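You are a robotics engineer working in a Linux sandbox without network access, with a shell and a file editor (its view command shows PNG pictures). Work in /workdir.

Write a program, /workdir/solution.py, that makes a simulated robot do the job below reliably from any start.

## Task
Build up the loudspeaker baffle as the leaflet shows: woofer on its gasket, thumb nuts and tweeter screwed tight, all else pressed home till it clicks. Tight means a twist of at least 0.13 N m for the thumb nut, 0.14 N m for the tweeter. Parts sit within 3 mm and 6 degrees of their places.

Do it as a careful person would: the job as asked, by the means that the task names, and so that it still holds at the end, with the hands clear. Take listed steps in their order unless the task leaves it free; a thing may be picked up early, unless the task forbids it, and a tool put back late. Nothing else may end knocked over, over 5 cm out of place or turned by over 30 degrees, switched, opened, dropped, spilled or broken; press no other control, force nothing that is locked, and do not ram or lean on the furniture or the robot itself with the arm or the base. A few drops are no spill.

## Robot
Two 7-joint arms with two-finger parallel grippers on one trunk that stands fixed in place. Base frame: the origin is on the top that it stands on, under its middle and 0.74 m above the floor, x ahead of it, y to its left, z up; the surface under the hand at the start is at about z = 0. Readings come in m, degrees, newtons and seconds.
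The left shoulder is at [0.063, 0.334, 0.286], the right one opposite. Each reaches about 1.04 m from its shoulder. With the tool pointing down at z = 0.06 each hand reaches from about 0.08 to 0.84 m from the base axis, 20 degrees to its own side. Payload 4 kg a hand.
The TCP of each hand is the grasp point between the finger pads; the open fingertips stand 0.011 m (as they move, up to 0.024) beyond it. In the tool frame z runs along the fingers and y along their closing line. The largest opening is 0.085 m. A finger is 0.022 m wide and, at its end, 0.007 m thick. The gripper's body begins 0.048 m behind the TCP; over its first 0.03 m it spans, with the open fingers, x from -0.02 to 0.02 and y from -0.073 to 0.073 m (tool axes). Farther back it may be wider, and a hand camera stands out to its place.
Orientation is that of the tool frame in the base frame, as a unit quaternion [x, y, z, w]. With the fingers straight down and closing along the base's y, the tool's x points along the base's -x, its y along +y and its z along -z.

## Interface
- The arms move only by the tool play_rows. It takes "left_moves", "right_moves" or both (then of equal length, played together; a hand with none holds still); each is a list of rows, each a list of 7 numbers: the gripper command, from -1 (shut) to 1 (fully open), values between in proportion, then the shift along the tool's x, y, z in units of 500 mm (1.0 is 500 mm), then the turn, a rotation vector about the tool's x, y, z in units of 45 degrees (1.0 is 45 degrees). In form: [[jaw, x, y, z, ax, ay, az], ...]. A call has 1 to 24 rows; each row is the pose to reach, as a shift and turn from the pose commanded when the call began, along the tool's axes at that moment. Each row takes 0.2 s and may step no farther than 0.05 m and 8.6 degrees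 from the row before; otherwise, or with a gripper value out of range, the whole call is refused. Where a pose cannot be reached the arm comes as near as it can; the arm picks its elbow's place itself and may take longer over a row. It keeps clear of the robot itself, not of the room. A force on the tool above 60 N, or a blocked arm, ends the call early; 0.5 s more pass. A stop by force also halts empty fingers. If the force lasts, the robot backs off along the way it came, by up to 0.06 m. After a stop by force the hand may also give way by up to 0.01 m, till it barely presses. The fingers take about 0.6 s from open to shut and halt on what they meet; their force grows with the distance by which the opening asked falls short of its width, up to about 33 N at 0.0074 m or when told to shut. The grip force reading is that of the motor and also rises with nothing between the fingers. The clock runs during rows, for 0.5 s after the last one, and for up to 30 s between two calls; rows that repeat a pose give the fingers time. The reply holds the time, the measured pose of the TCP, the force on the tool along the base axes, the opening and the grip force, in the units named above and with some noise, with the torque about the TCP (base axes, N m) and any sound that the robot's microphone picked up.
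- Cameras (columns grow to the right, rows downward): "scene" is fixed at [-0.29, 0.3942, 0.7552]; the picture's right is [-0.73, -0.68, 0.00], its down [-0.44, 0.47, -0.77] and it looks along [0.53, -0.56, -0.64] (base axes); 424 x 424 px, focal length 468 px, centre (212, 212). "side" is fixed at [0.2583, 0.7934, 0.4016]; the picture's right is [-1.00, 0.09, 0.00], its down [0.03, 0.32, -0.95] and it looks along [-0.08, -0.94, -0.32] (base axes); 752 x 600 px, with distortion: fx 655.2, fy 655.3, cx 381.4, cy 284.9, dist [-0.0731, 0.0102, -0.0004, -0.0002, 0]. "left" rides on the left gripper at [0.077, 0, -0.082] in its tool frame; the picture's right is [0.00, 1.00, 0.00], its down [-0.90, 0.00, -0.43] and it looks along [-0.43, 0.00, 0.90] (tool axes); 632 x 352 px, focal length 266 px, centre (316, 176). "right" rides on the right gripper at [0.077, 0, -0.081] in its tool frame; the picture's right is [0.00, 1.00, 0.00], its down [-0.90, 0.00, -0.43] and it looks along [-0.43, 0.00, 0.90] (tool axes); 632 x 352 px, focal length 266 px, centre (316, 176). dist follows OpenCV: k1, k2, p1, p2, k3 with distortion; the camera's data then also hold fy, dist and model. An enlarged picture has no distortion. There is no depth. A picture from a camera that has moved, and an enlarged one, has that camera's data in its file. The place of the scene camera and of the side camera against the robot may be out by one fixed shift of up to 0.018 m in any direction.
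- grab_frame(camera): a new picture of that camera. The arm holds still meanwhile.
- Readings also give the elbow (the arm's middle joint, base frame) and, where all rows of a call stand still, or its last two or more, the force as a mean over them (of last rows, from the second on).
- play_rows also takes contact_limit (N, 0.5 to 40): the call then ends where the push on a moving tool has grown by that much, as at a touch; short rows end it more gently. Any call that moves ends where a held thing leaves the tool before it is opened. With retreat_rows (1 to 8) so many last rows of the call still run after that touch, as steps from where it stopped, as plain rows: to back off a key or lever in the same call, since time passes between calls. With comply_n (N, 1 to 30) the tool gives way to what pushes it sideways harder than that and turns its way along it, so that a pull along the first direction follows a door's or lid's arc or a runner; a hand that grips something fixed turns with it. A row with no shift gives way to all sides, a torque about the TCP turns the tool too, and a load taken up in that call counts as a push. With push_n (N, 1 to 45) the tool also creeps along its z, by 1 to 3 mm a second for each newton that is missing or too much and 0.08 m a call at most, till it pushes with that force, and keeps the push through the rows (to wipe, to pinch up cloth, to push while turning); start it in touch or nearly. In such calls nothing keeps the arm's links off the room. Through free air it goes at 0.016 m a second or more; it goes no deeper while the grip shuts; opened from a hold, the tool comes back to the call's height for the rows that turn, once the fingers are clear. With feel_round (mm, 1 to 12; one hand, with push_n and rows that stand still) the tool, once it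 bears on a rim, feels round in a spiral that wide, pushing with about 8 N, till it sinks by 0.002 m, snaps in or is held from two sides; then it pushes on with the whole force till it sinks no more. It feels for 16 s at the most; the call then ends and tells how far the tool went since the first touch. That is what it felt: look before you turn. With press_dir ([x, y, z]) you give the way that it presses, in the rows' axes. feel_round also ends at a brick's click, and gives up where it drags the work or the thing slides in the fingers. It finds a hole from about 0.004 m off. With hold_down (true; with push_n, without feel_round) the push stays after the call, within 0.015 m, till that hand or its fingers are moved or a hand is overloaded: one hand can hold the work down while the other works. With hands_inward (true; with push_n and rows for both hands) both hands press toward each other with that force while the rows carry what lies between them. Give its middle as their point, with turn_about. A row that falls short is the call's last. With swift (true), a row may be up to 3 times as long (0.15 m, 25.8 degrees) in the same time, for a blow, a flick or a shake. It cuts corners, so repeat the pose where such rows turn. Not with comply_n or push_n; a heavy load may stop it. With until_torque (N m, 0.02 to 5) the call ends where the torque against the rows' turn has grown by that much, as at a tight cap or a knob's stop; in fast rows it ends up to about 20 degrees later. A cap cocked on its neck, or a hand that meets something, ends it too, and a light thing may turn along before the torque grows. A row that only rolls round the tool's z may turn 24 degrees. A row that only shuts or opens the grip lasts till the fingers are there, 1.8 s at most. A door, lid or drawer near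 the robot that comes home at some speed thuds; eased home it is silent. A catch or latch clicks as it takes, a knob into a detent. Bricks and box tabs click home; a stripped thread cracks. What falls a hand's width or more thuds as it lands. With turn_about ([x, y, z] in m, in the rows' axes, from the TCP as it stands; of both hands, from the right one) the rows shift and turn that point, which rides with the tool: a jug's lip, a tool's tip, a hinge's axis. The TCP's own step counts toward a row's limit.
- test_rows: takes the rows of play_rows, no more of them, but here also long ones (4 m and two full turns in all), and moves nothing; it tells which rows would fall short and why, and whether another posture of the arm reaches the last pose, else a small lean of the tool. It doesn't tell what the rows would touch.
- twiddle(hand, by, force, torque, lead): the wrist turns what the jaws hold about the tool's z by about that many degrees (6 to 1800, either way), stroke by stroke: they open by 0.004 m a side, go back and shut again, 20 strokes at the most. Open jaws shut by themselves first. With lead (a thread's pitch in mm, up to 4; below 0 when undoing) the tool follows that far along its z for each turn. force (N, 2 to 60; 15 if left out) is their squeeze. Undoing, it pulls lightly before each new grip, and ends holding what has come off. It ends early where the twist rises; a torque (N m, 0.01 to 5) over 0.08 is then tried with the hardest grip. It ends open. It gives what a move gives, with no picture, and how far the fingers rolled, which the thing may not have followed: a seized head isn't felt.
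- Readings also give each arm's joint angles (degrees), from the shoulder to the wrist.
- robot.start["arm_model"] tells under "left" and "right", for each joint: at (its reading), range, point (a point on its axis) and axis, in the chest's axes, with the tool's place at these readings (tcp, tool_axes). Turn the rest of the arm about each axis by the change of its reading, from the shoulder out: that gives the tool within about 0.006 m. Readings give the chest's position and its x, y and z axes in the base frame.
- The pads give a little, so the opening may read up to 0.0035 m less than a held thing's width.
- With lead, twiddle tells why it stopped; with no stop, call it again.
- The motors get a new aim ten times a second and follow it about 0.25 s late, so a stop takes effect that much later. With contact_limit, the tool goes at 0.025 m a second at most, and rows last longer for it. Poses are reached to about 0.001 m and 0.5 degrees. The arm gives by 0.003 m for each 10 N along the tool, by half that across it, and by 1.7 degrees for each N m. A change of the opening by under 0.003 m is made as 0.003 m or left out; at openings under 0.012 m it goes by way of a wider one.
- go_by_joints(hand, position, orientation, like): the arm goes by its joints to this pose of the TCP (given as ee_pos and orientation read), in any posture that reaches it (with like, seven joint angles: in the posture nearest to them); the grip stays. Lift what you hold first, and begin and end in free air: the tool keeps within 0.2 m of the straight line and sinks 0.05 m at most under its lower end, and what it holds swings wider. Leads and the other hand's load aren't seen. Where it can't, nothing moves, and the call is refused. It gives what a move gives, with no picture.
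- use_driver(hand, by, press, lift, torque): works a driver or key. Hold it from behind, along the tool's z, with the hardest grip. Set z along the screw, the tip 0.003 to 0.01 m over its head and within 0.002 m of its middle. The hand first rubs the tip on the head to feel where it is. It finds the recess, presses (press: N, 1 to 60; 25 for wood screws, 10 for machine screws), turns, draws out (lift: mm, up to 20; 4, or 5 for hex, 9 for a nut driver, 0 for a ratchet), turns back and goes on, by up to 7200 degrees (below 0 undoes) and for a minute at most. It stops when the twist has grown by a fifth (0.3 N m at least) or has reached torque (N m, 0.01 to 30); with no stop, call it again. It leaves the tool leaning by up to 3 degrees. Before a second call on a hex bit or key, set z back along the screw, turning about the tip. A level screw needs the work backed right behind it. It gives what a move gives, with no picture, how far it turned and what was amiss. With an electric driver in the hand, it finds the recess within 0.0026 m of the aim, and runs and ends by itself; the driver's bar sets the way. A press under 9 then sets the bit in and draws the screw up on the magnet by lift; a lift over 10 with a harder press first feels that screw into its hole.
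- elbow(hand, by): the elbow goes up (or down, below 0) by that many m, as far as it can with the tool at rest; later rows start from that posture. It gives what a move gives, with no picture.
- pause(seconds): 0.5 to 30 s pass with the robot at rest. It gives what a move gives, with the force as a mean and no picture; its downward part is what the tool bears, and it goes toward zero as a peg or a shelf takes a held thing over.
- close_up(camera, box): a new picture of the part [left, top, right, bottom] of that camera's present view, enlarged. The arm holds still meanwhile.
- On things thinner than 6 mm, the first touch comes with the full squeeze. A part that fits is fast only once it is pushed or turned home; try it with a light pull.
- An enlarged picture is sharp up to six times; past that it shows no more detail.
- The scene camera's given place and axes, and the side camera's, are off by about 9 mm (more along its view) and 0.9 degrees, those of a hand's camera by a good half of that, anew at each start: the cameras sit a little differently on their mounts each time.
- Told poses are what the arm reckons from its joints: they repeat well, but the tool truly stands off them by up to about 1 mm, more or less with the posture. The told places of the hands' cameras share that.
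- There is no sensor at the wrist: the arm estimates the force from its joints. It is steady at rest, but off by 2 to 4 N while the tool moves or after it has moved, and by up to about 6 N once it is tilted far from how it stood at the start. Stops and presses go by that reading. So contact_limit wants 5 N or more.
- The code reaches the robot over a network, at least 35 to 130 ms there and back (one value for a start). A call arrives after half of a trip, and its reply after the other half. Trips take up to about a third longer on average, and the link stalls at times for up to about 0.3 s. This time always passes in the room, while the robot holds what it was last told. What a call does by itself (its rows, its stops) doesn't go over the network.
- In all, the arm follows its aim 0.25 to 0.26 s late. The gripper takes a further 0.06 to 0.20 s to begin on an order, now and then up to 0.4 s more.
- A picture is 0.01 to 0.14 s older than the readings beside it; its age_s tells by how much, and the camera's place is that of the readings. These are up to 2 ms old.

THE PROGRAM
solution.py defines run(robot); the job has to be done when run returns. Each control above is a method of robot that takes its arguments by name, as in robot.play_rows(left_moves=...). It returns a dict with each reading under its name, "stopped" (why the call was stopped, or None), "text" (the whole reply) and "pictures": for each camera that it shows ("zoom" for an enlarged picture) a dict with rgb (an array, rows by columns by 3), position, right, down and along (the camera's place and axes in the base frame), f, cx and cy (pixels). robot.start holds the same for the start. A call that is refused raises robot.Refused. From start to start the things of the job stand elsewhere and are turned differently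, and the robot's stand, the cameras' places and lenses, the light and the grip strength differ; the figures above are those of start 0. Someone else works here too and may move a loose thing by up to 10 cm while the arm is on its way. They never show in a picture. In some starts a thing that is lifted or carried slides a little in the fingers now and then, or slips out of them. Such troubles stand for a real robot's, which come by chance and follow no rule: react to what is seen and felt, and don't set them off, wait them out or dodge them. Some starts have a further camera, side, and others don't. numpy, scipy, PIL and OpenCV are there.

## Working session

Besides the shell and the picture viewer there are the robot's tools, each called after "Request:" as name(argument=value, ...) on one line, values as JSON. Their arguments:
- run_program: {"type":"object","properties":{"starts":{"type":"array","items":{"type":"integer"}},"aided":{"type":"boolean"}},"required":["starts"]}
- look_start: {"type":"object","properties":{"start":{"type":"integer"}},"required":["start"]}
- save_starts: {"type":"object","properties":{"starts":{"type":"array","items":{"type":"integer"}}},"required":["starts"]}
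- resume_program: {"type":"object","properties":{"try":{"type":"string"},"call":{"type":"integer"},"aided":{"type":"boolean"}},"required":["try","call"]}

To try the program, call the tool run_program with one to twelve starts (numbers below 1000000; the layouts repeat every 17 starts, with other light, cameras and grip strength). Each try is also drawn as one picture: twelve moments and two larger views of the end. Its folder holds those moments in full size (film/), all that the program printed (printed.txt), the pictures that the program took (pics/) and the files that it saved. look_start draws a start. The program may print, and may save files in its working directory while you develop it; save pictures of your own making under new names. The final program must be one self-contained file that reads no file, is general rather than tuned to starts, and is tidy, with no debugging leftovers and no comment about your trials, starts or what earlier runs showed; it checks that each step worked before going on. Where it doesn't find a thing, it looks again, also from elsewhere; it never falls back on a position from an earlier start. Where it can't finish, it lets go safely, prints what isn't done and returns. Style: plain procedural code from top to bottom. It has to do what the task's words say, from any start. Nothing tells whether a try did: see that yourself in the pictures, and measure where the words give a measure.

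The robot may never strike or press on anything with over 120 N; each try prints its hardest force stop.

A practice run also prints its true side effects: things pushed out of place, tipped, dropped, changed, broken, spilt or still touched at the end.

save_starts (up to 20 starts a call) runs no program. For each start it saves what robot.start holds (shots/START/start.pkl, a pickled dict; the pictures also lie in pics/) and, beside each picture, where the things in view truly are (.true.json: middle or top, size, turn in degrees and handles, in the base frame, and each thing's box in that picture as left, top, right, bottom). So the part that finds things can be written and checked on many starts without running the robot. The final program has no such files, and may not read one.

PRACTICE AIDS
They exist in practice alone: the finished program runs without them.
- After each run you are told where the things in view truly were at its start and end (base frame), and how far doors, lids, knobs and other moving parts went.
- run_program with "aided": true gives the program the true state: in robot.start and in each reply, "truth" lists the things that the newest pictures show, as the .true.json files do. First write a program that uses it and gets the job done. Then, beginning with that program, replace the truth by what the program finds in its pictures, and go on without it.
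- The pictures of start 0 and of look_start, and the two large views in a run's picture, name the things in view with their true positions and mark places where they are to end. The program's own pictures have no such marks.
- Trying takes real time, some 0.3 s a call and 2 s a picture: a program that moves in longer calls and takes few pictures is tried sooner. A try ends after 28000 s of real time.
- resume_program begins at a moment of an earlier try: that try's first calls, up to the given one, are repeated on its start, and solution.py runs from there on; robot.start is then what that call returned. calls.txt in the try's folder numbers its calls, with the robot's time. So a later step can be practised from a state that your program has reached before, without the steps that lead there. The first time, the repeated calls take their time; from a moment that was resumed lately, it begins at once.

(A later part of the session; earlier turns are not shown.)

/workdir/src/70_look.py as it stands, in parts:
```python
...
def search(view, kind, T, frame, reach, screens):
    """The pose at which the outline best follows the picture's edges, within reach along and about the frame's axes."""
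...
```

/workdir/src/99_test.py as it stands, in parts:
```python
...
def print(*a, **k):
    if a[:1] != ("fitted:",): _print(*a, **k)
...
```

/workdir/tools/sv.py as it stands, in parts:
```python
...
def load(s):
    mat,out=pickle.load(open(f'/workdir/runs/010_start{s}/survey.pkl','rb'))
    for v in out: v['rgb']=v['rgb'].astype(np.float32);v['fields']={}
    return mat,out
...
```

Request:
run_program(starts=[53,60,64,65,66,67,68,69,70,71,72,73])

```text
start 53: the program ran to its end; ended at 1736 s after 717 calls; force stops 0; side effects: none; picture: runs/030_start53/film.png
truly, at the start (base frame, m): loudspeaker baffle middle [0.372, -0.29, 0.018], turned -90.0 degrees; woofer gasket middle [0.297, -0.035, 0.01], turned 90.0 degrees; woofer middle [0.462, -0.02, 0.026], turned -90.0 degrees; thumb nut middle [0.107, -0.211, 0.007], turned -10.0 degrees; thumb nut middle [0.246, -0.429, 0.007], turned 97.0 degrees; thumb nut middle [0.177, -0.341, 0.007], turned 135.0 degrees; thumb nut middle [0.216, -0.178, 0.007], turned -1.0 degrees; tweeter middle [0.482, -0.588, 0.018], turned -90.0 degrees; port tube middle [0.496, -0.48, 0.017], turned -97.0 degrees; port tube middle [0.577, -0.569, 0.017], turned -40.0 degrees; crossover board middle [0.321, -0.516, 0.013], turned -88.0 degrees; large coil middle [0.084, -0.558, 0.01], turned 140.0 degrees; small coil middle [0.195, -0.403, 0.01], turned -1.0 degrees; bass capacitor middle [0.108, -0.46, 0.007], turned -40.0 degrees; treble capacitor middle [0.181, -0.472, 0.005], turned -23.0 degrees; ceramic resistor middle [0.425, -0.621, 0.005], turned -101.0 degrees
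truly, at the end (base frame, m): loudspeaker baffle middle [0.375, -0.288, 0.018], turned -91.0 degrees; woofer gasket middle [0.377, -0.208, 0.019], turned 86.0 degrees; woofer middle [0.375, -0.207, 0.047], turned -91.0 degrees; thumb nut middle [0.422, -0.256, 0.031], turned 2.0 degrees; thumb nut middle [0.328, -0.254, 0.031], turned 59.0 degrees; thumb nut middle [0.424, -0.161, 0.031], turned 129.0 degrees; thumb nut middle [0.329, -0.159, 0.031], turned -24.0 degrees; tweeter middle [0.374, -0.318, 0.024], turned -60.0 degrees; port tube middle [0.438, -0.319, 0.046], turned 88.0 degrees; port tube middle [0.31, -0.317, 0.046], turned 175.0 degrees; crossover board middle [0.373, -0.406, 0.031], turned -91.0 degrees; large coil middle [0.323, -0.402, 0.04], turned -146.0 degrees; small coil middle [0.425, -0.403, 0.04], turned 73.0 degrees; bass capacitor middle [0.356, -0.405, 0.039], turned -91.0 degrees; treble capacitor middle [0.375, -0.406, 0.036], turned -91.0 degrees; ceramic resistor middle [0.394, -0.406, 0.034], turned -91.0 degrees
fitted: gasket
fitted: woofer
fitted: nut
fitted: nut
fitted: nut
fitted: nut
fitted: tweeter
fitted: board
fitted: treble capacitor
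fitted: resistor
fitted: bass capacitor
fitted: large coil
fitted: small coil
fitted: tube
fitted: tube

start 60: the program ran to its end; ended at 1861 s after 740 calls; force stops 0; side effects: none; picture: runs/030_start60/film.png
truly, at the start (base frame, m): loudspeaker baffle middle [0.377, -0.094, 0.018], turned -90.0 degrees; woofer gasket middle [0.297, 0.165, 0.01], turned 90.0 degrees; woofer middle [0.469, 0.148, 0.026], turned -90.0 degrees; thumb nut middle [0.152, -0.008, 0.007], turned -56.0 degrees; thumb nut middle [0.249, -0.002, 0.007], turned -133.0 degrees; thumb nut middle [0.172, 0.045, 0.007], turned 144.0 degrees; thumb nut middle [0.51, -0.004, 0.007], turned 15.0 degrees; tweeter middle [0.482, -0.388, 0.018], turned -90.0 degrees; port tube middle [0.596, -0.36, 0.017], turned 62.0 degrees; port tube middle [0.179, -0.082, 0.017], turned 149.0 degrees; crossover board middle [0.43, -0.316, 0.013], turned -91.0 degrees; large coil middle [0.089, -0.207, 0.01], turned 85.0 degrees; small coil middle [0.214, -0.243, 0.01], turned -175.0 degrees; bass capacitor middle [0.168, -0.161, 0.007], turned 24.0 degrees; treble capacitor middle [0.394, -0.443, 0.005], turned -55.0 degrees; ceramic resistor middle [0.469, -0.435, 0.005], turned 19.0 degrees
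truly, at the end (base frame, m): loudspeaker baffle middle [0.376, -0.094, 0.018], turned -91.0 degrees; woofer gasket middle [0.379, -0.013, 0.019], turned 75.0 degrees; woofer middle [0.378, -0.014, 0.047], turned -91.0 degrees; thumb nut middle [0.329, -0.06, 0.031], turned -22.0 degrees; thumb nut middle [0.332, 0.034, 0.031], turned -144.0 degrees; thumb nut middle [0.426, 0.032, 0.031], turned 87.0 degrees; thumb nut middle [0.424, -0.063, 0.031], turned -2.0 degrees; tweeter middle [0.375, -0.124, 0.024], turned -46.0 degrees; port tube middle [0.311, -0.123, 0.046], turned 173.0 degrees; port tube middle [0.439, -0.126, 0.046], turned 92.0 degrees; crossover board middle [0.373, -0.212, 0.031], turned -91.0 degrees; large coil middle [0.323, -0.208, 0.04], turned 68.0 degrees; small coil middle [0.425, -0.21, 0.04], turned -162.0 degrees; bass capacitor middle [0.356, -0.212, 0.039], turned 89.0 degrees; treble capacitor middle [0.375, -0.212, 0.036], turned 89.0 degrees; ceramic resistor middle [0.394, -0.213, 0.034], turned 89.0 degrees
fitted: gasket
fitted: woofer
fitted: nut
fitted: nut
fitted: nut
fitted: nut
fitted: tweeter
fitted: board
fitted: treble capacitor
fitted: resistor
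fitted: bass capacitor
fitted: large coil
fitted: small coil
fitted: tube
fitted: tube

start 64: the program ran to its end; ended at 1989 s after 833 calls; force stops 0; side effects: none; picture: runs/030_start64/film.png
truly, at the start (base frame, m): loudspeaker baffle middle [0.372, -0.09, 0.018], turned -90.0 degrees; woofer gasket middle [0.297, 0.165, 0.01], turned 90.0 degrees; woofer middle [0.465, 0.176, 0.026], turned -97.0 degrees; thumb nut middle [0.188, -0.231, 0.007], turned -175.0 degrees; thumb nut middle [0.103, -0.047, 0.007], turned 67.0 degrees; thumb nut middle [0.252, -0.148, 0.007], turned -42.0 degrees; thumb nut middle [0.492, -0.076, 0.007], turned 94.0 degrees; tweeter middle [0.626, -0.388, 0.018], turned -128.0 degrees; port tube middle [0.504, -0.393, 0.017], turned 11.0 degrees; port tube middle [0.495, -0.316, 0.017], turned 27.0 degrees; crossover board middle [0.342, -0.299, 0.013], turned -87.0 degrees; large coil middle [0.173, -0.328, 0.01], turned 106.0 degrees; small coil middle [0.225, 0.012, 0.01], turned 124.0 degrees; bass capacitor middle [0.131, -0.182, 0.007], turned -17.0 degrees; treble capacitor middle [0.419, -0.461, 0.005], turned 24.0 degrees; ceramic resistor middle [0.24, -0.207, 0.005], turned 136.0 degrees
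truly, at the end (base frame, m): loudspeaker baffle middle [0.369, -0.09, 0.018], turned -92.0 degrees; woofer gasket middle [0.375, -0.01, 0.019], turned 73.0 degrees; woofer middle [0.372, -0.01, 0.047], turned -92.0 degrees; thumb nut middle [0.325, 0.039, 0.031], turned -162.0 degrees; thumb nut middle [0.323, -0.056, 0.031], turned 83.0 degrees; thumb nut middle [0.42, 0.036, 0.031], turned -41.0 degrees; thumb nut middle [0.417, -0.059, 0.031], turned 66.0 degrees; tweeter middle [0.368, -0.12, 0.024], turned -82.0 degrees; port tube middle [0.304, -0.118, 0.046], turned 164.0 degrees; port tube middle [0.432, -0.122, 0.046], turned 126.0 degrees; crossover board middle [0.365, -0.208, 0.031], turned -92.0 degrees; large coil middle [0.315, -0.204, 0.04], turned 104.0 degrees; small coil middle [0.417, -0.207, 0.04], turned 76.0 degrees; bass capacitor middle [0.348, -0.208, 0.039], turned 88.0 degrees; treble capacitor middle [0.367, -0.208, 0.036], turned 88.0 degrees; ceramic resistor middle [0.386, -0.209, 0.034], turned 88.0 degrees
fitted: gasket
fitted: woofer
fitted: nut
fitted: nut
fitted: nut
fitted: nut
fitted: tweeter
fitted: board
fitted: treble capacitor
fitted: resistor
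fitted: bass capacitor
fitted: large coil
fitted: small coil
fitted: tube
fitted: tube

start 65: the program ran to its end; ended at 1871 s after 747 calls; force stops 0; side effects: none; picture: runs/030_start65/film.png
truly, at the start (base frame, m): loudspeaker baffle middle [0.372, -0.09, 0.018], turned -90.0 degrees; woofer gasket middle [0.297, 0.165, 0.01], turned 90.0 degrees; woofer middle [0.457, 0.165, 0.026], turned -90.0 degrees; thumb nut middle [0.191, -0.119, 0.007], turned 91.0 degrees; thumb nut middle [0.122, -0.141, 0.007], turned -41.0 degrees; thumb nut middle [0.206, -0.202, 0.007], turned 138.0 degrees; thumb nut middle [0.192, -0.041, 0.007], turned -113.0 degrees; tweeter middle [0.588, -0.347, 0.018], turned -132.0 degrees; port tube middle [0.601, -0.459, 0.017], turned -170.0 degrees; port tube middle [0.48, -0.332, 0.017], turned -52.0 degrees; crossover board middle [0.31, -0.308, 0.013], turned -90.0 degrees; large coil middle [0.144, -0.37, 0.01], turned -88.0 degrees; small coil middle [0.509, -0.056, 0.01], turned -40.0 degrees; bass capacitor middle [0.1, -0.25, 0.007], turned 143.0 degrees; treble capacitor middle [0.421, -0.366, 0.005], turned -167.0 degrees; ceramic resistor middle [0.501, -0.421, 0.005], turned 151.0 degrees
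truly, at the end (base frame, m): loudspeaker baffle middle [0.37, -0.09, 0.018], turned -92.0 degrees; woofer gasket middle [0.374, -0.01, 0.019], turned 73.0 degrees; woofer middle [0.373, -0.01, 0.047], turned -92.0 degrees; thumb nut middle [0.324, -0.056, 0.031], turned 81.0 degrees; thumb nut middle [0.422, 0.035, 0.031], turned -19.0 degrees; thumb nut middle [0.327, 0.039, 0.031], turned 144.0 degrees; thumb nut middle [0.419, -0.059, 0.031], turned -166.0 degrees; tweeter middle [0.369, -0.12, 0.024], turned -106.0 degrees; port tube middle [0.305, -0.118, 0.046], turned -165.0 degrees; port tube middle [0.433, -0.123, 0.046], turned 149.0 degrees; crossover board middle [0.365, -0.208, 0.031], turned -92.0 degrees; large coil middle [0.315, -0.203, 0.04], turned 60.0 degrees; small coil middle [0.417, -0.207, 0.04], turned -72.0 degrees; bass capacitor middle [0.348, -0.208, 0.039], turned 88.0 degrees; treble capacitor middle [0.367, -0.208, 0.036], turned 88.0 degrees; ceramic resistor middle [0.386, -0.209, 0.034], turned 88.0 degrees
fitted: gasket
fitted: woofer
fitted: nut
fitted: nut
fitted: nut
fitted: nut
fitted: tweeter
fitted: board
fitted: treble capacitor
fitted: resistor
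fitted: bass capacitor
fitted: large coil
fitted: small coil
fitted: tube
fitted: tube

start 66: the program ran to its end; ended at 1927 s after 781 calls; force stops 0; side effects: none; picture: runs/030_start66/film.png
truly, at the start (base frame, m): loudspeaker baffle middle [0.372, -0.09, 0.018], turned -90.0 degrees; woofer gasket middle [0.297, 0.165, 0.01], turned 90.0 degrees; woofer middle [0.467, 0.187, 0.026], turned -88.0 degrees; thumb nut middle [0.172, 0.181, 0.007], turned -30.0 degrees; thumb nut middle [0.076, 0.011, 0.007], turned 115.0 degrees; thumb nut middle [0.236, -0.176, 0.007], turned 35.0 degrees; thumb nut middle [0.493, -0.11, 0.007], turned 105.0 degrees; tweeter middle [0.621, -0.399, 0.018], turned -98.0 degrees; port tube middle [0.486, -0.408, 0.017], turned -3.0 degrees; port tube middle [0.322, -0.293, 0.017], turned 0.0 degrees; crossover board middle [0.173, -0.034, 0.013], turned 161.0 degrees; large coil middle [0.143, -0.367, 0.01], turned -150.0 degrees; small coil middle [0.182, -0.24, 0.01], turned 52.0 degrees; bass capacitor middle [0.455, -0.284, 0.007], turned -84.0 degrees; treble capacitor middle [0.223, -0.298, 0.005], turned -11.0 degrees; ceramic resistor middle [0.201, -0.418, 0.005], turned -84.0 degrees
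truly, at the end (base frame, m): loudspeaker baffle middle [0.373, -0.091, 0.018], turned -90.0 degrees; woofer gasket middle [0.375, -0.011, 0.019], turned 75.0 degrees; woofer middle [0.373, -0.011, 0.047], turned -90.0 degrees; thumb nut middle [0.326, 0.036, 0.031], turned -89.0 degrees; thumb nut middle [0.326, -0.058, 0.031], turned 15.0 degrees; thumb nut middle [0.421, 0.036, 0.031], turned 41.0 degrees; thumb nut middle [0.421, -0.059, 0.031], turned 88.0 degrees; tweeter middle [0.373, -0.121, 0.024], turned -51.0 degrees; port tube middle [0.309, -0.121, 0.046], turned -145.0 degrees; port tube middle [0.437, -0.122, 0.046], turned 150.0 degrees; crossover board middle [0.373, -0.209, 0.031], turned -90.0 degrees; large coil middle [0.323, -0.206, 0.04], turned -106.0 degrees; small coil middle [0.425, -0.206, 0.04], turned 84.0 degrees; bass capacitor middle [0.356, -0.209, 0.039], turned 90.0 degrees; treble capacitor middle [0.375, -0.209, 0.036], turned -90.0 degrees; ceramic resistor middle [0.394, -0.21, 0.034], turned 90.0 degrees
fitted: gasket
fitted: woofer
fitted: nut
fitted: nut
fitted: nut
fitted: nut
fitted: tweeter
fitted: board
fitted: treble capacitor
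fitted: resistor
fitted: bass capacitor
fitted: large coil
fitted: small coil
fitted: tube
fitted: tube

start 67: the program ran to its end; ended at 1862 s after 756 calls; force stops 0; side effects: none; picture: runs/030_start67/film.png
truly, at the start (base frame, m): loudspeaker baffle middle [0.372, -0.04, 0.018], turned -90.0 degrees; woofer gasket middle [0.297, 0.215, 0.01], turned 90.0 degrees; woofer middle [0.457, 0.215, 0.026], turned -90.0 degrees; thumb nut middle [0.513, -0.03, 0.007], turned 81.0 degrees; thumb nut middle [0.223, 0.026, 0.007], turned -150.0 degrees; thumb nut middle [0.236, -0.082, 0.007], turned -39.0 degrees; thumb nut middle [0.513, -0.147, 0.007], turned 36.0 degrees; tweeter middle [0.494, -0.342, 0.018], turned -84.0 degrees; port tube middle [0.471, -0.258, 0.017], turned 111.0 degrees; port tube middle [0.652, -0.329, 0.017], turned 35.0 degrees; crossover board middle [0.33, -0.249, 0.013], turned 85.0 degrees; large coil middle [0.505, 0.022, 0.01], turned 138.0 degrees; small coil middle [0.206, 0.081, 0.01], turned 142.0 degrees; bass capacitor middle [0.398, -0.406, 0.007], turned -161.0 degrees; treble capacitor middle [0.155, -0.255, 0.005], turned 5.0 degrees; ceramic resistor middle [0.281, -0.387, 0.005], turned -3.0 degrees
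truly, at the end (base frame, m): loudspeaker baffle middle [0.369, -0.04, 0.018], turned -90.0 degrees; woofer gasket middle [0.37, 0.038, 0.019], turned 75.0 degrees; woofer middle [0.37, 0.041, 0.047], turned -90.0 degrees; thumb nut middle [0.322, -0.007, 0.031], turned 43.0 degrees; thumb nut middle [0.322, 0.087, 0.031], turned -156.0 degrees; thumb nut middle [0.417, -0.008, 0.031], turned -92.0 degrees; thumb nut middle [0.417, 0.087, 0.031], turned 30.0 degrees; tweeter middle [0.369, -0.07, 0.024], turned -39.0 degrees; port tube middle [0.433, -0.07, 0.046], turned -59.0 degrees; port tube middle [0.305, -0.07, 0.046], turned -145.0 degrees; crossover board middle [0.369, -0.158, 0.031], turned -90.0 degrees; large coil middle [0.319, -0.155, 0.04], turned 107.0 degrees; small coil middle [0.421, -0.155, 0.04], turned 92.0 degrees; bass capacitor middle [0.352, -0.158, 0.039], turned -90.0 degrees; treble capacitor middle [0.371, -0.158, 0.036], turned 90.0 degrees; ceramic resistor middle [0.39, -0.159, 0.034], turned 90.0 degrees
fitted: gasket
fitted: woofer
fitted: nut
fitted: nut
fitted: nut
fitted: nut
fitted: tweeter
fitted: board
fitted: treble capacitor
fitted: resistor
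fitted: bass capacitor
fitted: large coil
fitted: small coil
fitted: tube
fitted: tube

start 68: the program ran to its end; ended at 1891 s after 745 calls; force stops 0; side effects: none; picture: runs/030_start68/film.png
truly, at the start (base frame, m): loudspeaker baffle middle [0.389, -0.099, 0.018], turned -92.0 degrees; woofer gasket middle [0.276, 0.164, 0.01], turned 106.0 degrees; woofer middle [0.464, 0.182, 0.026], turned -84.0 degrees; thumb nut middle [0.098, 0.074, 0.007], turned -100.0 degrees; thumb nut middle [0.235, 0.023, 0.007], turned -71.0 degrees; thumb nut middle [0.076, 0.018, 0.007], turned 120.0 degrees; thumb nut middle [0.248, -0.22, 0.007], turned -125.0 degrees; tweeter middle [0.352, -0.319, 0.018], turned 106.0 degrees; port tube middle [0.628, -0.407, 0.017], turned -38.0 degrees; port tube middle [0.467, -0.329, 0.017], turned -117.0 degrees; crossover board middle [0.125, -0.101, 0.013], turned 178.0 degrees; large coil middle [0.183, -0.362, 0.01], turned -122.0 degrees; small coil middle [0.156, -0.238, 0.01], turned 109.0 degrees; bass capacitor middle [0.243, -0.167, 0.007], turned 91.0 degrees; treble capacitor middle [0.238, -0.113, 0.005], turned 32.0 degrees; ceramic resistor middle [0.259, -0.323, 0.005], turned -180.0 degrees
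truly, at the end (base frame, m): loudspeaker baffle middle [0.388, -0.094, 0.018], turned -95.0 degrees; woofer gasket middle [0.396, -0.018, 0.019], turned 98.0 degrees; woofer middle [0.396, -0.014, 0.047], turned -96.0 degrees; thumb nut middle [0.447, 0.029, 0.031], turned -164.0 degrees; thumb nut middle [0.353, 0.037, 0.031], turned -161.0 degrees; thumb nut middle [0.344, -0.057, 0.031], turned -37.0 degrees; thumb nut middle [0.439, -0.066, 0.031], turned -118.0 degrees; tweeter middle [0.386, -0.124, 0.024], turned 117.0 degrees; port tube middle [0.322, -0.118, 0.046], turned -167.0 degrees; port tube middle [0.449, -0.13, 0.046], turned 159.0 degrees; crossover board middle [0.378, -0.211, 0.031], turned -95.0 degrees; large coil middle [0.328, -0.204, 0.04], turned -83.0 degrees; small coil middle [0.43, -0.213, 0.04], turned 119.0 degrees; bass capacitor middle [0.361, -0.21, 0.039], turned 85.0 degrees; treble capacitor middle [0.38, -0.212, 0.036], turned 85.0 degrees; ceramic resistor middle [0.398, -0.214, 0.034], turned 85.0 degrees
fitted: gasket
fitted: woofer
fitted: nut
fitted: nut
fitted: nut
fitted: nut
fitted: tweeter
fitted: board
fitted: treble capacitor
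fitted: resistor
fitted: bass capacitor
fitted: large coil
fitted: small coil
fitted: tube
fitted: tube

start 69: the program ran to its end; ended at 1921 s after 788 calls; force stops 0; side effects: none; picture: runs/030_start69/film.png
truly, at the start (base frame, m): loudspeaker baffle middle [0.372, -0.09, 0.018], turned -90.0 degrees; woofer gasket middle [0.297, 0.165, 0.01], turned 90.0 degrees; woofer middle [0.465, 0.18, 0.026], turned -95.0 degrees; thumb nut middle [0.245, -0.142, 0.007], turned 168.0 degrees; thumb nut middle [0.22, 0.045, 0.007], turned 111.0 degrees; thumb nut middle [0.247, -0.067, 0.007], turned 124.0 degrees; thumb nut middle [0.171, 0.009, 0.007], turned -95.0 degrees; tweeter middle [0.491, -0.366, 0.018], turned -179.0 degrees; port tube middle [0.64, -0.371, 0.017], turned -13.0 degrees; port tube middle [0.506, -0.198, 0.04], turned -76.0 degrees; crossover board middle [0.307, -0.3, 0.013], turned -93.0 degrees; large coil middle [0.503, -0.042, 0.01], turned -158.0 degrees; small coil middle [0.179, -0.439, 0.01], turned 71.0 degrees; bass capacitor middle [0.454, -0.298, 0.007], turned 136.0 degrees; treble capacitor middle [0.149, -0.09, 0.005], turned 84.0 degrees; ceramic resistor middle [0.153, -0.273, 0.005], turned 20.0 degrees
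truly, at the end (base frame, m): loudspeaker baffle middle [0.372, -0.091, 0.018], turned -91.0 degrees; woofer gasket middle [0.374, -0.011, 0.019], turned 75.0 degrees; woofer middle [0.373, -0.01, 0.047], turned -91.0 degrees; thumb nut middle [0.421, 0.036, 0.031], turned 168.0 degrees; thumb nut middle [0.42, -0.059, 0.031], turned 51.0 degrees; thumb nut middle [0.326, 0.037, 0.031], turned 106.0 degrees; thumb nut middle [0.325, -0.058, 0.031], turned -113.0 degrees; tweeter middle [0.372, -0.121, 0.024], turned -133.0 degrees; port tube middle [0.308, -0.12, 0.046], turned 175.0 degrees; port tube middle [0.436, -0.122, 0.046], turned -62.0 degrees; crossover board middle [0.371, -0.209, 0.031], turned -91.0 degrees; large coil middle [0.321, -0.206, 0.04], turned 172.0 degrees; small coil middle [0.423, -0.207, 0.04], turned 132.0 degrees; bass capacitor middle [0.354, -0.209, 0.039], turned 89.0 degrees; treble capacitor middle [0.373, -0.209, 0.036], turned 89.0 degrees; ceramic resistor middle [0.392, -0.21, 0.034], turned 89.0 degrees
fitted: gasket
fitted: woofer
fitted: nut
fitted: nut
fitted: nut
fitted: nut
fitted: tweeter
fitted: board
fitted: treble capacitor
fitted: resistor
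fitted: bass capacitor
fitted: large coil
fitted: small coil
fitted: tube
fitted: tube

start 70: the program ran to its end; ended at 1777 s after 699 calls; force stops 0; side effects: none; picture: runs/030_start70/film.png
truly, at the start (base frame, m): loudspeaker baffle middle [0.372, -0.29, 0.018], turned -90.0 degrees; woofer gasket middle [0.297, -0.035, 0.01], turned 90.0 degrees; woofer middle [0.462, -0.02, 0.026], turned -90.0 degrees; thumb nut middle [0.246, -0.429, 0.007], turned 97.0 degrees; thumb nut middle [0.177, -0.341, 0.007], turned 135.0 degrees; thumb nut middle [0.216, -0.178, 0.007], turned -1.0 degrees; tweeter middle [0.482, -0.588, 0.018], turned -90.0 degrees; port tube middle [0.496, -0.48, 0.017], turned -97.0 degrees; port tube middle [0.577, -0.569, 0.017], turned -40.0 degrees; crossover board middle [0.321, -0.516, 0.013], turned -88.0 degrees; large coil middle [0.084, -0.558, 0.01], turned 140.0 degrees; small coil middle [0.195, -0.403, 0.01], turned -1.0 degrees; bass capacitor middle [0.108, -0.46, 0.007], turned -40.0 degrees; treble capacitor middle [0.181, -0.472, 0.005], turned -23.0 degrees; ceramic resistor middle [0.425, -0.621, 0.005], turned -101.0 degrees; output valve middle [0.455, -0.716, 0.067], turned 90.0 degrees
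truly, at the end (base frame, m): loudspeaker baffle middle [0.373, -0.289, 0.018], turned -91.0 degrees; woofer gasket middle [0.376, -0.21, 0.019], turned 89.0 degrees; woofer middle [0.374, -0.209, 0.047], turned -91.0 degrees; thumb nut middle [0.421, -0.258, 0.031], turned 2.0 degrees; thumb nut middle [0.326, -0.255, 0.031], turned 44.0 degrees; thumb nut middle [0.423, -0.163, 0.031], turned 137.0 degrees; thumb nut middle [0.328, -0.161, 0.031], turned -19.0 degrees; tweeter middle [0.372, -0.319, 0.024], turned -60.0 degrees; port tube middle [0.436, -0.321, 0.046], turned 90.0 degrees; port tube middle [0.308, -0.318, 0.046], turned 170.0 degrees; crossover board middle [0.37, -0.407, 0.031], turned -91.0 degrees; large coil middle [0.32, -0.403, 0.04], turned -147.0 degrees; small coil middle [0.422, -0.405, 0.04], turned 72.0 degrees; bass capacitor middle [0.353, -0.407, 0.039], turned -91.0 degrees; treble capacitor middle [0.372, -0.407, 0.036], turned -91.0 degrees; ceramic resistor middle [0.391, -0.408, 0.034], turned -91.0 degrees
fitted: gasket
fitted: woofer
fitted: nut
fitted: nut
fitted: nut
fitted: nut
fitted: tweeter
fitted: board
fitted: treble capacitor
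fitted: resistor
fitted: bass capacitor
fitted: large coil
fitted: small coil
fitted: tube
fitted: tube

start 71: the program ran to its end; ended at 2347 s after 650 calls; force stops 0; side effects: none; picture: runs/030_start71/film.png
truly, at the start (base frame, m): loudspeaker baffle middle [0.322, -0.04, 0.018], turned -90.0 degrees; woofer gasket middle [0.219, 0.213, 0.01], turned 103.0 degrees; woofer middle [0.413, 0.207, 0.026], turned -93.0 degrees; thumb nut middle [0.452, 0.082, 0.007], turned -70.0 degrees; thumb nut middle [0.177, -0.076, 0.007], turned -52.0 degrees; thumb nut middle [0.096, -0.018, 0.007], turned -19.0 degrees; thumb nut middle [0.148, 0.036, 0.007], turned -158.0 degrees; tweeter middle [0.544, -0.317, 0.018], turned 80.0 degrees; port tube middle [0.452, -0.22, 0.017], turned 155.0 degrees; port tube middle [0.411, -0.276, 0.017], turned 171.0 degrees; crossover board middle [0.242, -0.255, 0.013], turned 89.0 degrees; large coil middle [0.419, -0.36, 0.01], turned -159.0 degrees; small coil middle [0.112, -0.126, 0.01], turned -105.0 degrees; bass capacitor middle [0.449, -0.067, 0.007], turned -171.0 degrees; treble capacitor middle [0.455, -0.137, 0.005], turned -62.0 degrees; ceramic resistor middle [0.101, -0.224, 0.005], turned -78.0 degrees
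truly, at the end (base frame, m): loudspeaker baffle middle [0.32, -0.039, 0.018], turned -91.0 degrees; woofer gasket middle [0.322, 0.041, 0.019], turned 87.0 degrees; woofer middle [0.32, 0.041, 0.047], turned -91.0 degrees; thumb nut middle [0.274, 0.09, 0.031], turned -126.0 degrees; thumb nut middle [0.369, 0.088, 0.031], turned -48.0 degrees; thumb nut middle [0.273, -0.005, 0.031], turned -13.0 degrees; thumb nut middle [0.368, -0.007, 0.031], turned 153.0 degrees; tweeter middle [0.319, -0.069, 0.024], turned 126.0 degrees; port tube middle [0.452, -0.22, 0.017], turned 155.0 degrees; port tube middle [0.411, -0.276, 0.017], turned 171.0 degrees; crossover board middle [0.318, -0.157, 0.031], turned -91.0 degrees; large coil middle [0.419, -0.36, 0.01], turned -159.0 degrees; small coil middle [0.112, -0.126, 0.01], turned -105.0 degrees; bass capacitor middle [0.449, -0.067, 0.007], turned -171.0 degrees; treble capacitor middle [0.32, -0.157, 0.036], turned 89.0 degrees; ceramic resistor middle [0.014, -0.237, 0.005], turned -78.0 degrees
fitted: gasket
fitted: woofer
fitted: nut
fitted: nut
fitted: nut
fitted: nut
fitted: tweeter
fitted: board
fitted: treble capacitor
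not done: resistor, bass capacitor, large coil, small coil, tube, tube - the search takes too long

start 72: the program ran to its end; ended at 1976 s after 792 calls; force stops 0; side effects: none; picture: runs/030_start72/film.png
truly, at the start (base frame, m): loudspeaker baffle middle [0.431, -0.303, 0.018], turned -92.0 degrees; woofer gasket middle [0.241, -0.034, 0.01], turned 101.0 degrees; woofer middle [0.469, -0.007, 0.026], turned -88.0 degrees; thumb nut middle [0.137, -0.288, 0.007], turned -11.0 degrees; thumb nut middle [0.308, -0.292, 0.007], turned 52.0 degrees; thumb nut middle [0.296, -0.207, 0.007], turned 66.0 degrees; thumb nut middle [0.24, -0.269, 0.007], turned -95.0 degrees; tweeter middle [0.474, -0.524, 0.018], turned -127.0 degrees; port tube middle [0.606, -0.57, 0.017], turned 142.0 degrees; port tube middle [0.236, -0.372, 0.017], turned -31.0 degrees; crossover board middle [0.31, -0.508, 0.013], turned -90.0 degrees; large coil middle [0.131, -0.435, 0.01], turned 161.0 degrees; small coil middle [0.192, -0.476, 0.01], turned 156.0 degrees; bass capacitor middle [0.482, -0.631, 0.007], turned 90.0 degrees; treble capacitor middle [0.114, -0.526, 0.005], turned -6.0 degrees; ceramic resistor middle [0.318, -0.654, 0.005], turned -14.0 degrees
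truly, at the end (base frame, m): loudspeaker baffle middle [0.408, -0.303, 0.018], turned -94.0 degrees; woofer gasket middle [0.415, -0.224, 0.019], turned 50.0 degrees; woofer middle [0.414, -0.222, 0.047], turned -94.0 degrees; thumb nut middle [0.363, -0.267, 0.031], turned -22.0 degrees; thumb nut middle [0.465, -0.179, 0.031], turned 40.0 degrees; thumb nut middle [0.458, -0.274, 0.031], turned 56.0 degrees; thumb nut middle [0.371, -0.172, 0.031], turned -106.0 degrees; tweeter middle [0.406, -0.333, 0.024], turned -100.0 degrees; port tube middle [0.342, -0.328, 0.046], turned 120.0 degrees; port tube middle [0.47, -0.337, 0.046], turned -149.0 degrees; crossover board middle [0.399, -0.42, 0.031], turned -94.0 degrees; large coil middle [0.349, -0.414, 0.04], turned -158.0 degrees; small coil middle [0.451, -0.421, 0.04], turned -163.0 degrees; bass capacitor middle [0.382, -0.419, 0.039], turned -94.0 degrees; treble capacitor middle [0.401, -0.421, 0.036], turned -94.0 degrees; ceramic resistor middle [0.42, -0.421, 0.042], turned 85.0 degrees
fitted: gasket
fitted: woofer
fitted: nut
fitted: nut
fitted: nut
fitted: nut
fitted: tweeter
fitted: board
fitted: treble capacitor
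fitted: resistor
fitted: bass capacitor
fitted: large coil
fitted: small coil
fitted: tube
fitted: tube

start 73: the program ran to its end; ended at 2045 s after 809 calls; force stops 0; side effects: none; picture: runs/030_start73/film.png
truly, at the start (base frame, m): loudspeaker baffle middle [0.372, -0.29, 0.018], turned -90.0 degrees; woofer gasket middle [0.189, -0.053, 0.01], turned 101.0 degrees; woofer middle [0.465, -0.024, 0.026], turned -89.0 degrees; thumb nut middle [0.51, -0.215, 0.007], turned 179.0 degrees; thumb nut middle [0.234, -0.253, 0.007], turned -96.0 degrees; thumb nut middle [0.202, -0.36, 0.007], turned 63.0 degrees; thumb nut middle [0.231, -0.415, 0.007], turned -161.0 degrees; tweeter middle [0.46, -0.613, 0.018], turned 116.0 degrees; port tube middle [0.103, -0.474, 0.017], turned -16.0 degrees; port tube middle [0.506, -0.341, 0.016], turned -44.0 degrees; crossover board middle [0.342, -0.501, 0.013], turned -86.0 degrees; large coil middle [0.148, -0.388, 0.01], turned -54.0 degrees; small coil middle [0.179, -0.235, 0.01], turned 79.0 degrees; bass capacitor middle [0.602, -0.58, 0.007], turned 91.0 degrees; treble capacitor middle [0.476, -0.515, 0.005], turned -61.0 degrees; ceramic resistor middle [0.371, -0.632, 0.005], turned -18.0 degrees
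truly, at the end (base frame, m): loudspeaker baffle middle [0.372, -0.29, 0.018], turned -93.0 degrees; woofer gasket middle [0.376, -0.211, 0.019], turned 53.0 degrees; woofer middle [0.376, -0.209, 0.047], turned -93.0 degrees; thumb nut middle [0.421, -0.259, 0.031], turned 113.0 degrees; thumb nut middle [0.33, -0.16, 0.031], turned -108.0 degrees; thumb nut middle [0.326, -0.255, 0.031], turned -117.0 degrees; thumb nut middle [0.425, -0.165, 0.031], turned -175.0 degrees; tweeter middle [0.37, -0.32, 0.024], turned 160.0 degrees; port tube middle [0.434, -0.323, 0.046], turned -124.0 degrees; port tube middle [0.306, -0.317, 0.046], turned 167.0 degrees; crossover board middle [0.366, -0.408, 0.031], turned -93.0 degrees; large coil middle [0.316, -0.402, 0.04], turned -41.0 degrees; small coil middle [0.418, -0.407, 0.04], turned 91.0 degrees; bass capacitor middle [0.349, -0.407, 0.039], turned -93.0 degrees; treble capacitor middle [0.368, -0.408, 0.036], turned -93.0 degrees; ceramic resistor middle [0.387, -0.409, 0.034], turned -93.0 degrees
fitted: gasket
fitted: woofer
fitted: nut
fitted: nut
fitted: nut
fitted: nut
fitted: tweeter
fitted: board
fitted: treble capacitor
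fitted: resistor
fitted: bass capacitor
fitted: large coil
fitted: small coil
fitted: tube
fitted: tube
```

```bash
cd /workdir; python - <<'EOF'
import cv2,numpy as np,json,glob,re
def ids(d): return sorted(int(f.split('/')[-1].split('_')[0]) for f in glob.glob(d+'/pics/*.png'))
def sheet(items,out,cols=5,w=330):
    ims=[]
    for d,i in items:
        f=glob.glob(f'{d}/pics/{i:03d}_*.png')[0]; im=cv2.imread(f); j=json.load(open(f[:-3]+'json'))
        im=cv2.resize(im,(w,int(w*352/632)),interpolation=cv2.INTER_AREA); cv2.putText(im,f"{d[-2:]}:{i} {np.round(j['position'],2)}",(4,14),0,0.42,(0,255,255),1); ims.append(im)
    while len(ims)%cols: ims.append(ims[0]*0)
    cv2.imwrite(out,np.vstack([np.hstack(ims[k:k+cols]) for k in range(0,len(ims),cols)]))
d='runs/030_start72'; sheet([(d,i) for i in ids(d)[-62:-22]],'pics/s72.png')
d='runs/030_start71'; I=ids(d); n=[k for k,i in enumerate(I) if json.load(open(glob.glob(f'{d}/pics/{i:03d}_*.json')[0]))['position'][0]<0.2 and i>450]; sheet([(d,I[k]) for k in n[:15]],'pics/s71.png')
low=[]
for f in glob.glob('runs/02[345]_start*/log.txt'):
    plug=False; L=open(f).read().split('\n')
    for k,l in enumerate(L):
        if l.startswith('=== STEP'): plug=bool(re.search('capac|resis',l))
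        if plug and l.startswith('LOWER'): low.append((float(l.split()[1]),f[5:16],bool(re.search('click|snap',L[k-1]))))
print(len(low),sorted(low)[:10])
EOF
grep -h TROUBLE runs/02[345]_start*/log.txt | grep -c "does not click"
```

```text
139 [(-0.8, '023_start14', False), (0.1, '023_start14', False), (0.1, '025_start41', False), (6.4, '024_start33', False), (6.5, '023_start13', False), (6.5, '024_start39', False), (6.5, '025_start36', False), (6.5, '025_start44', False), (6.6, '023_start14', False), (6.6, '024_start38', False)]
10
```

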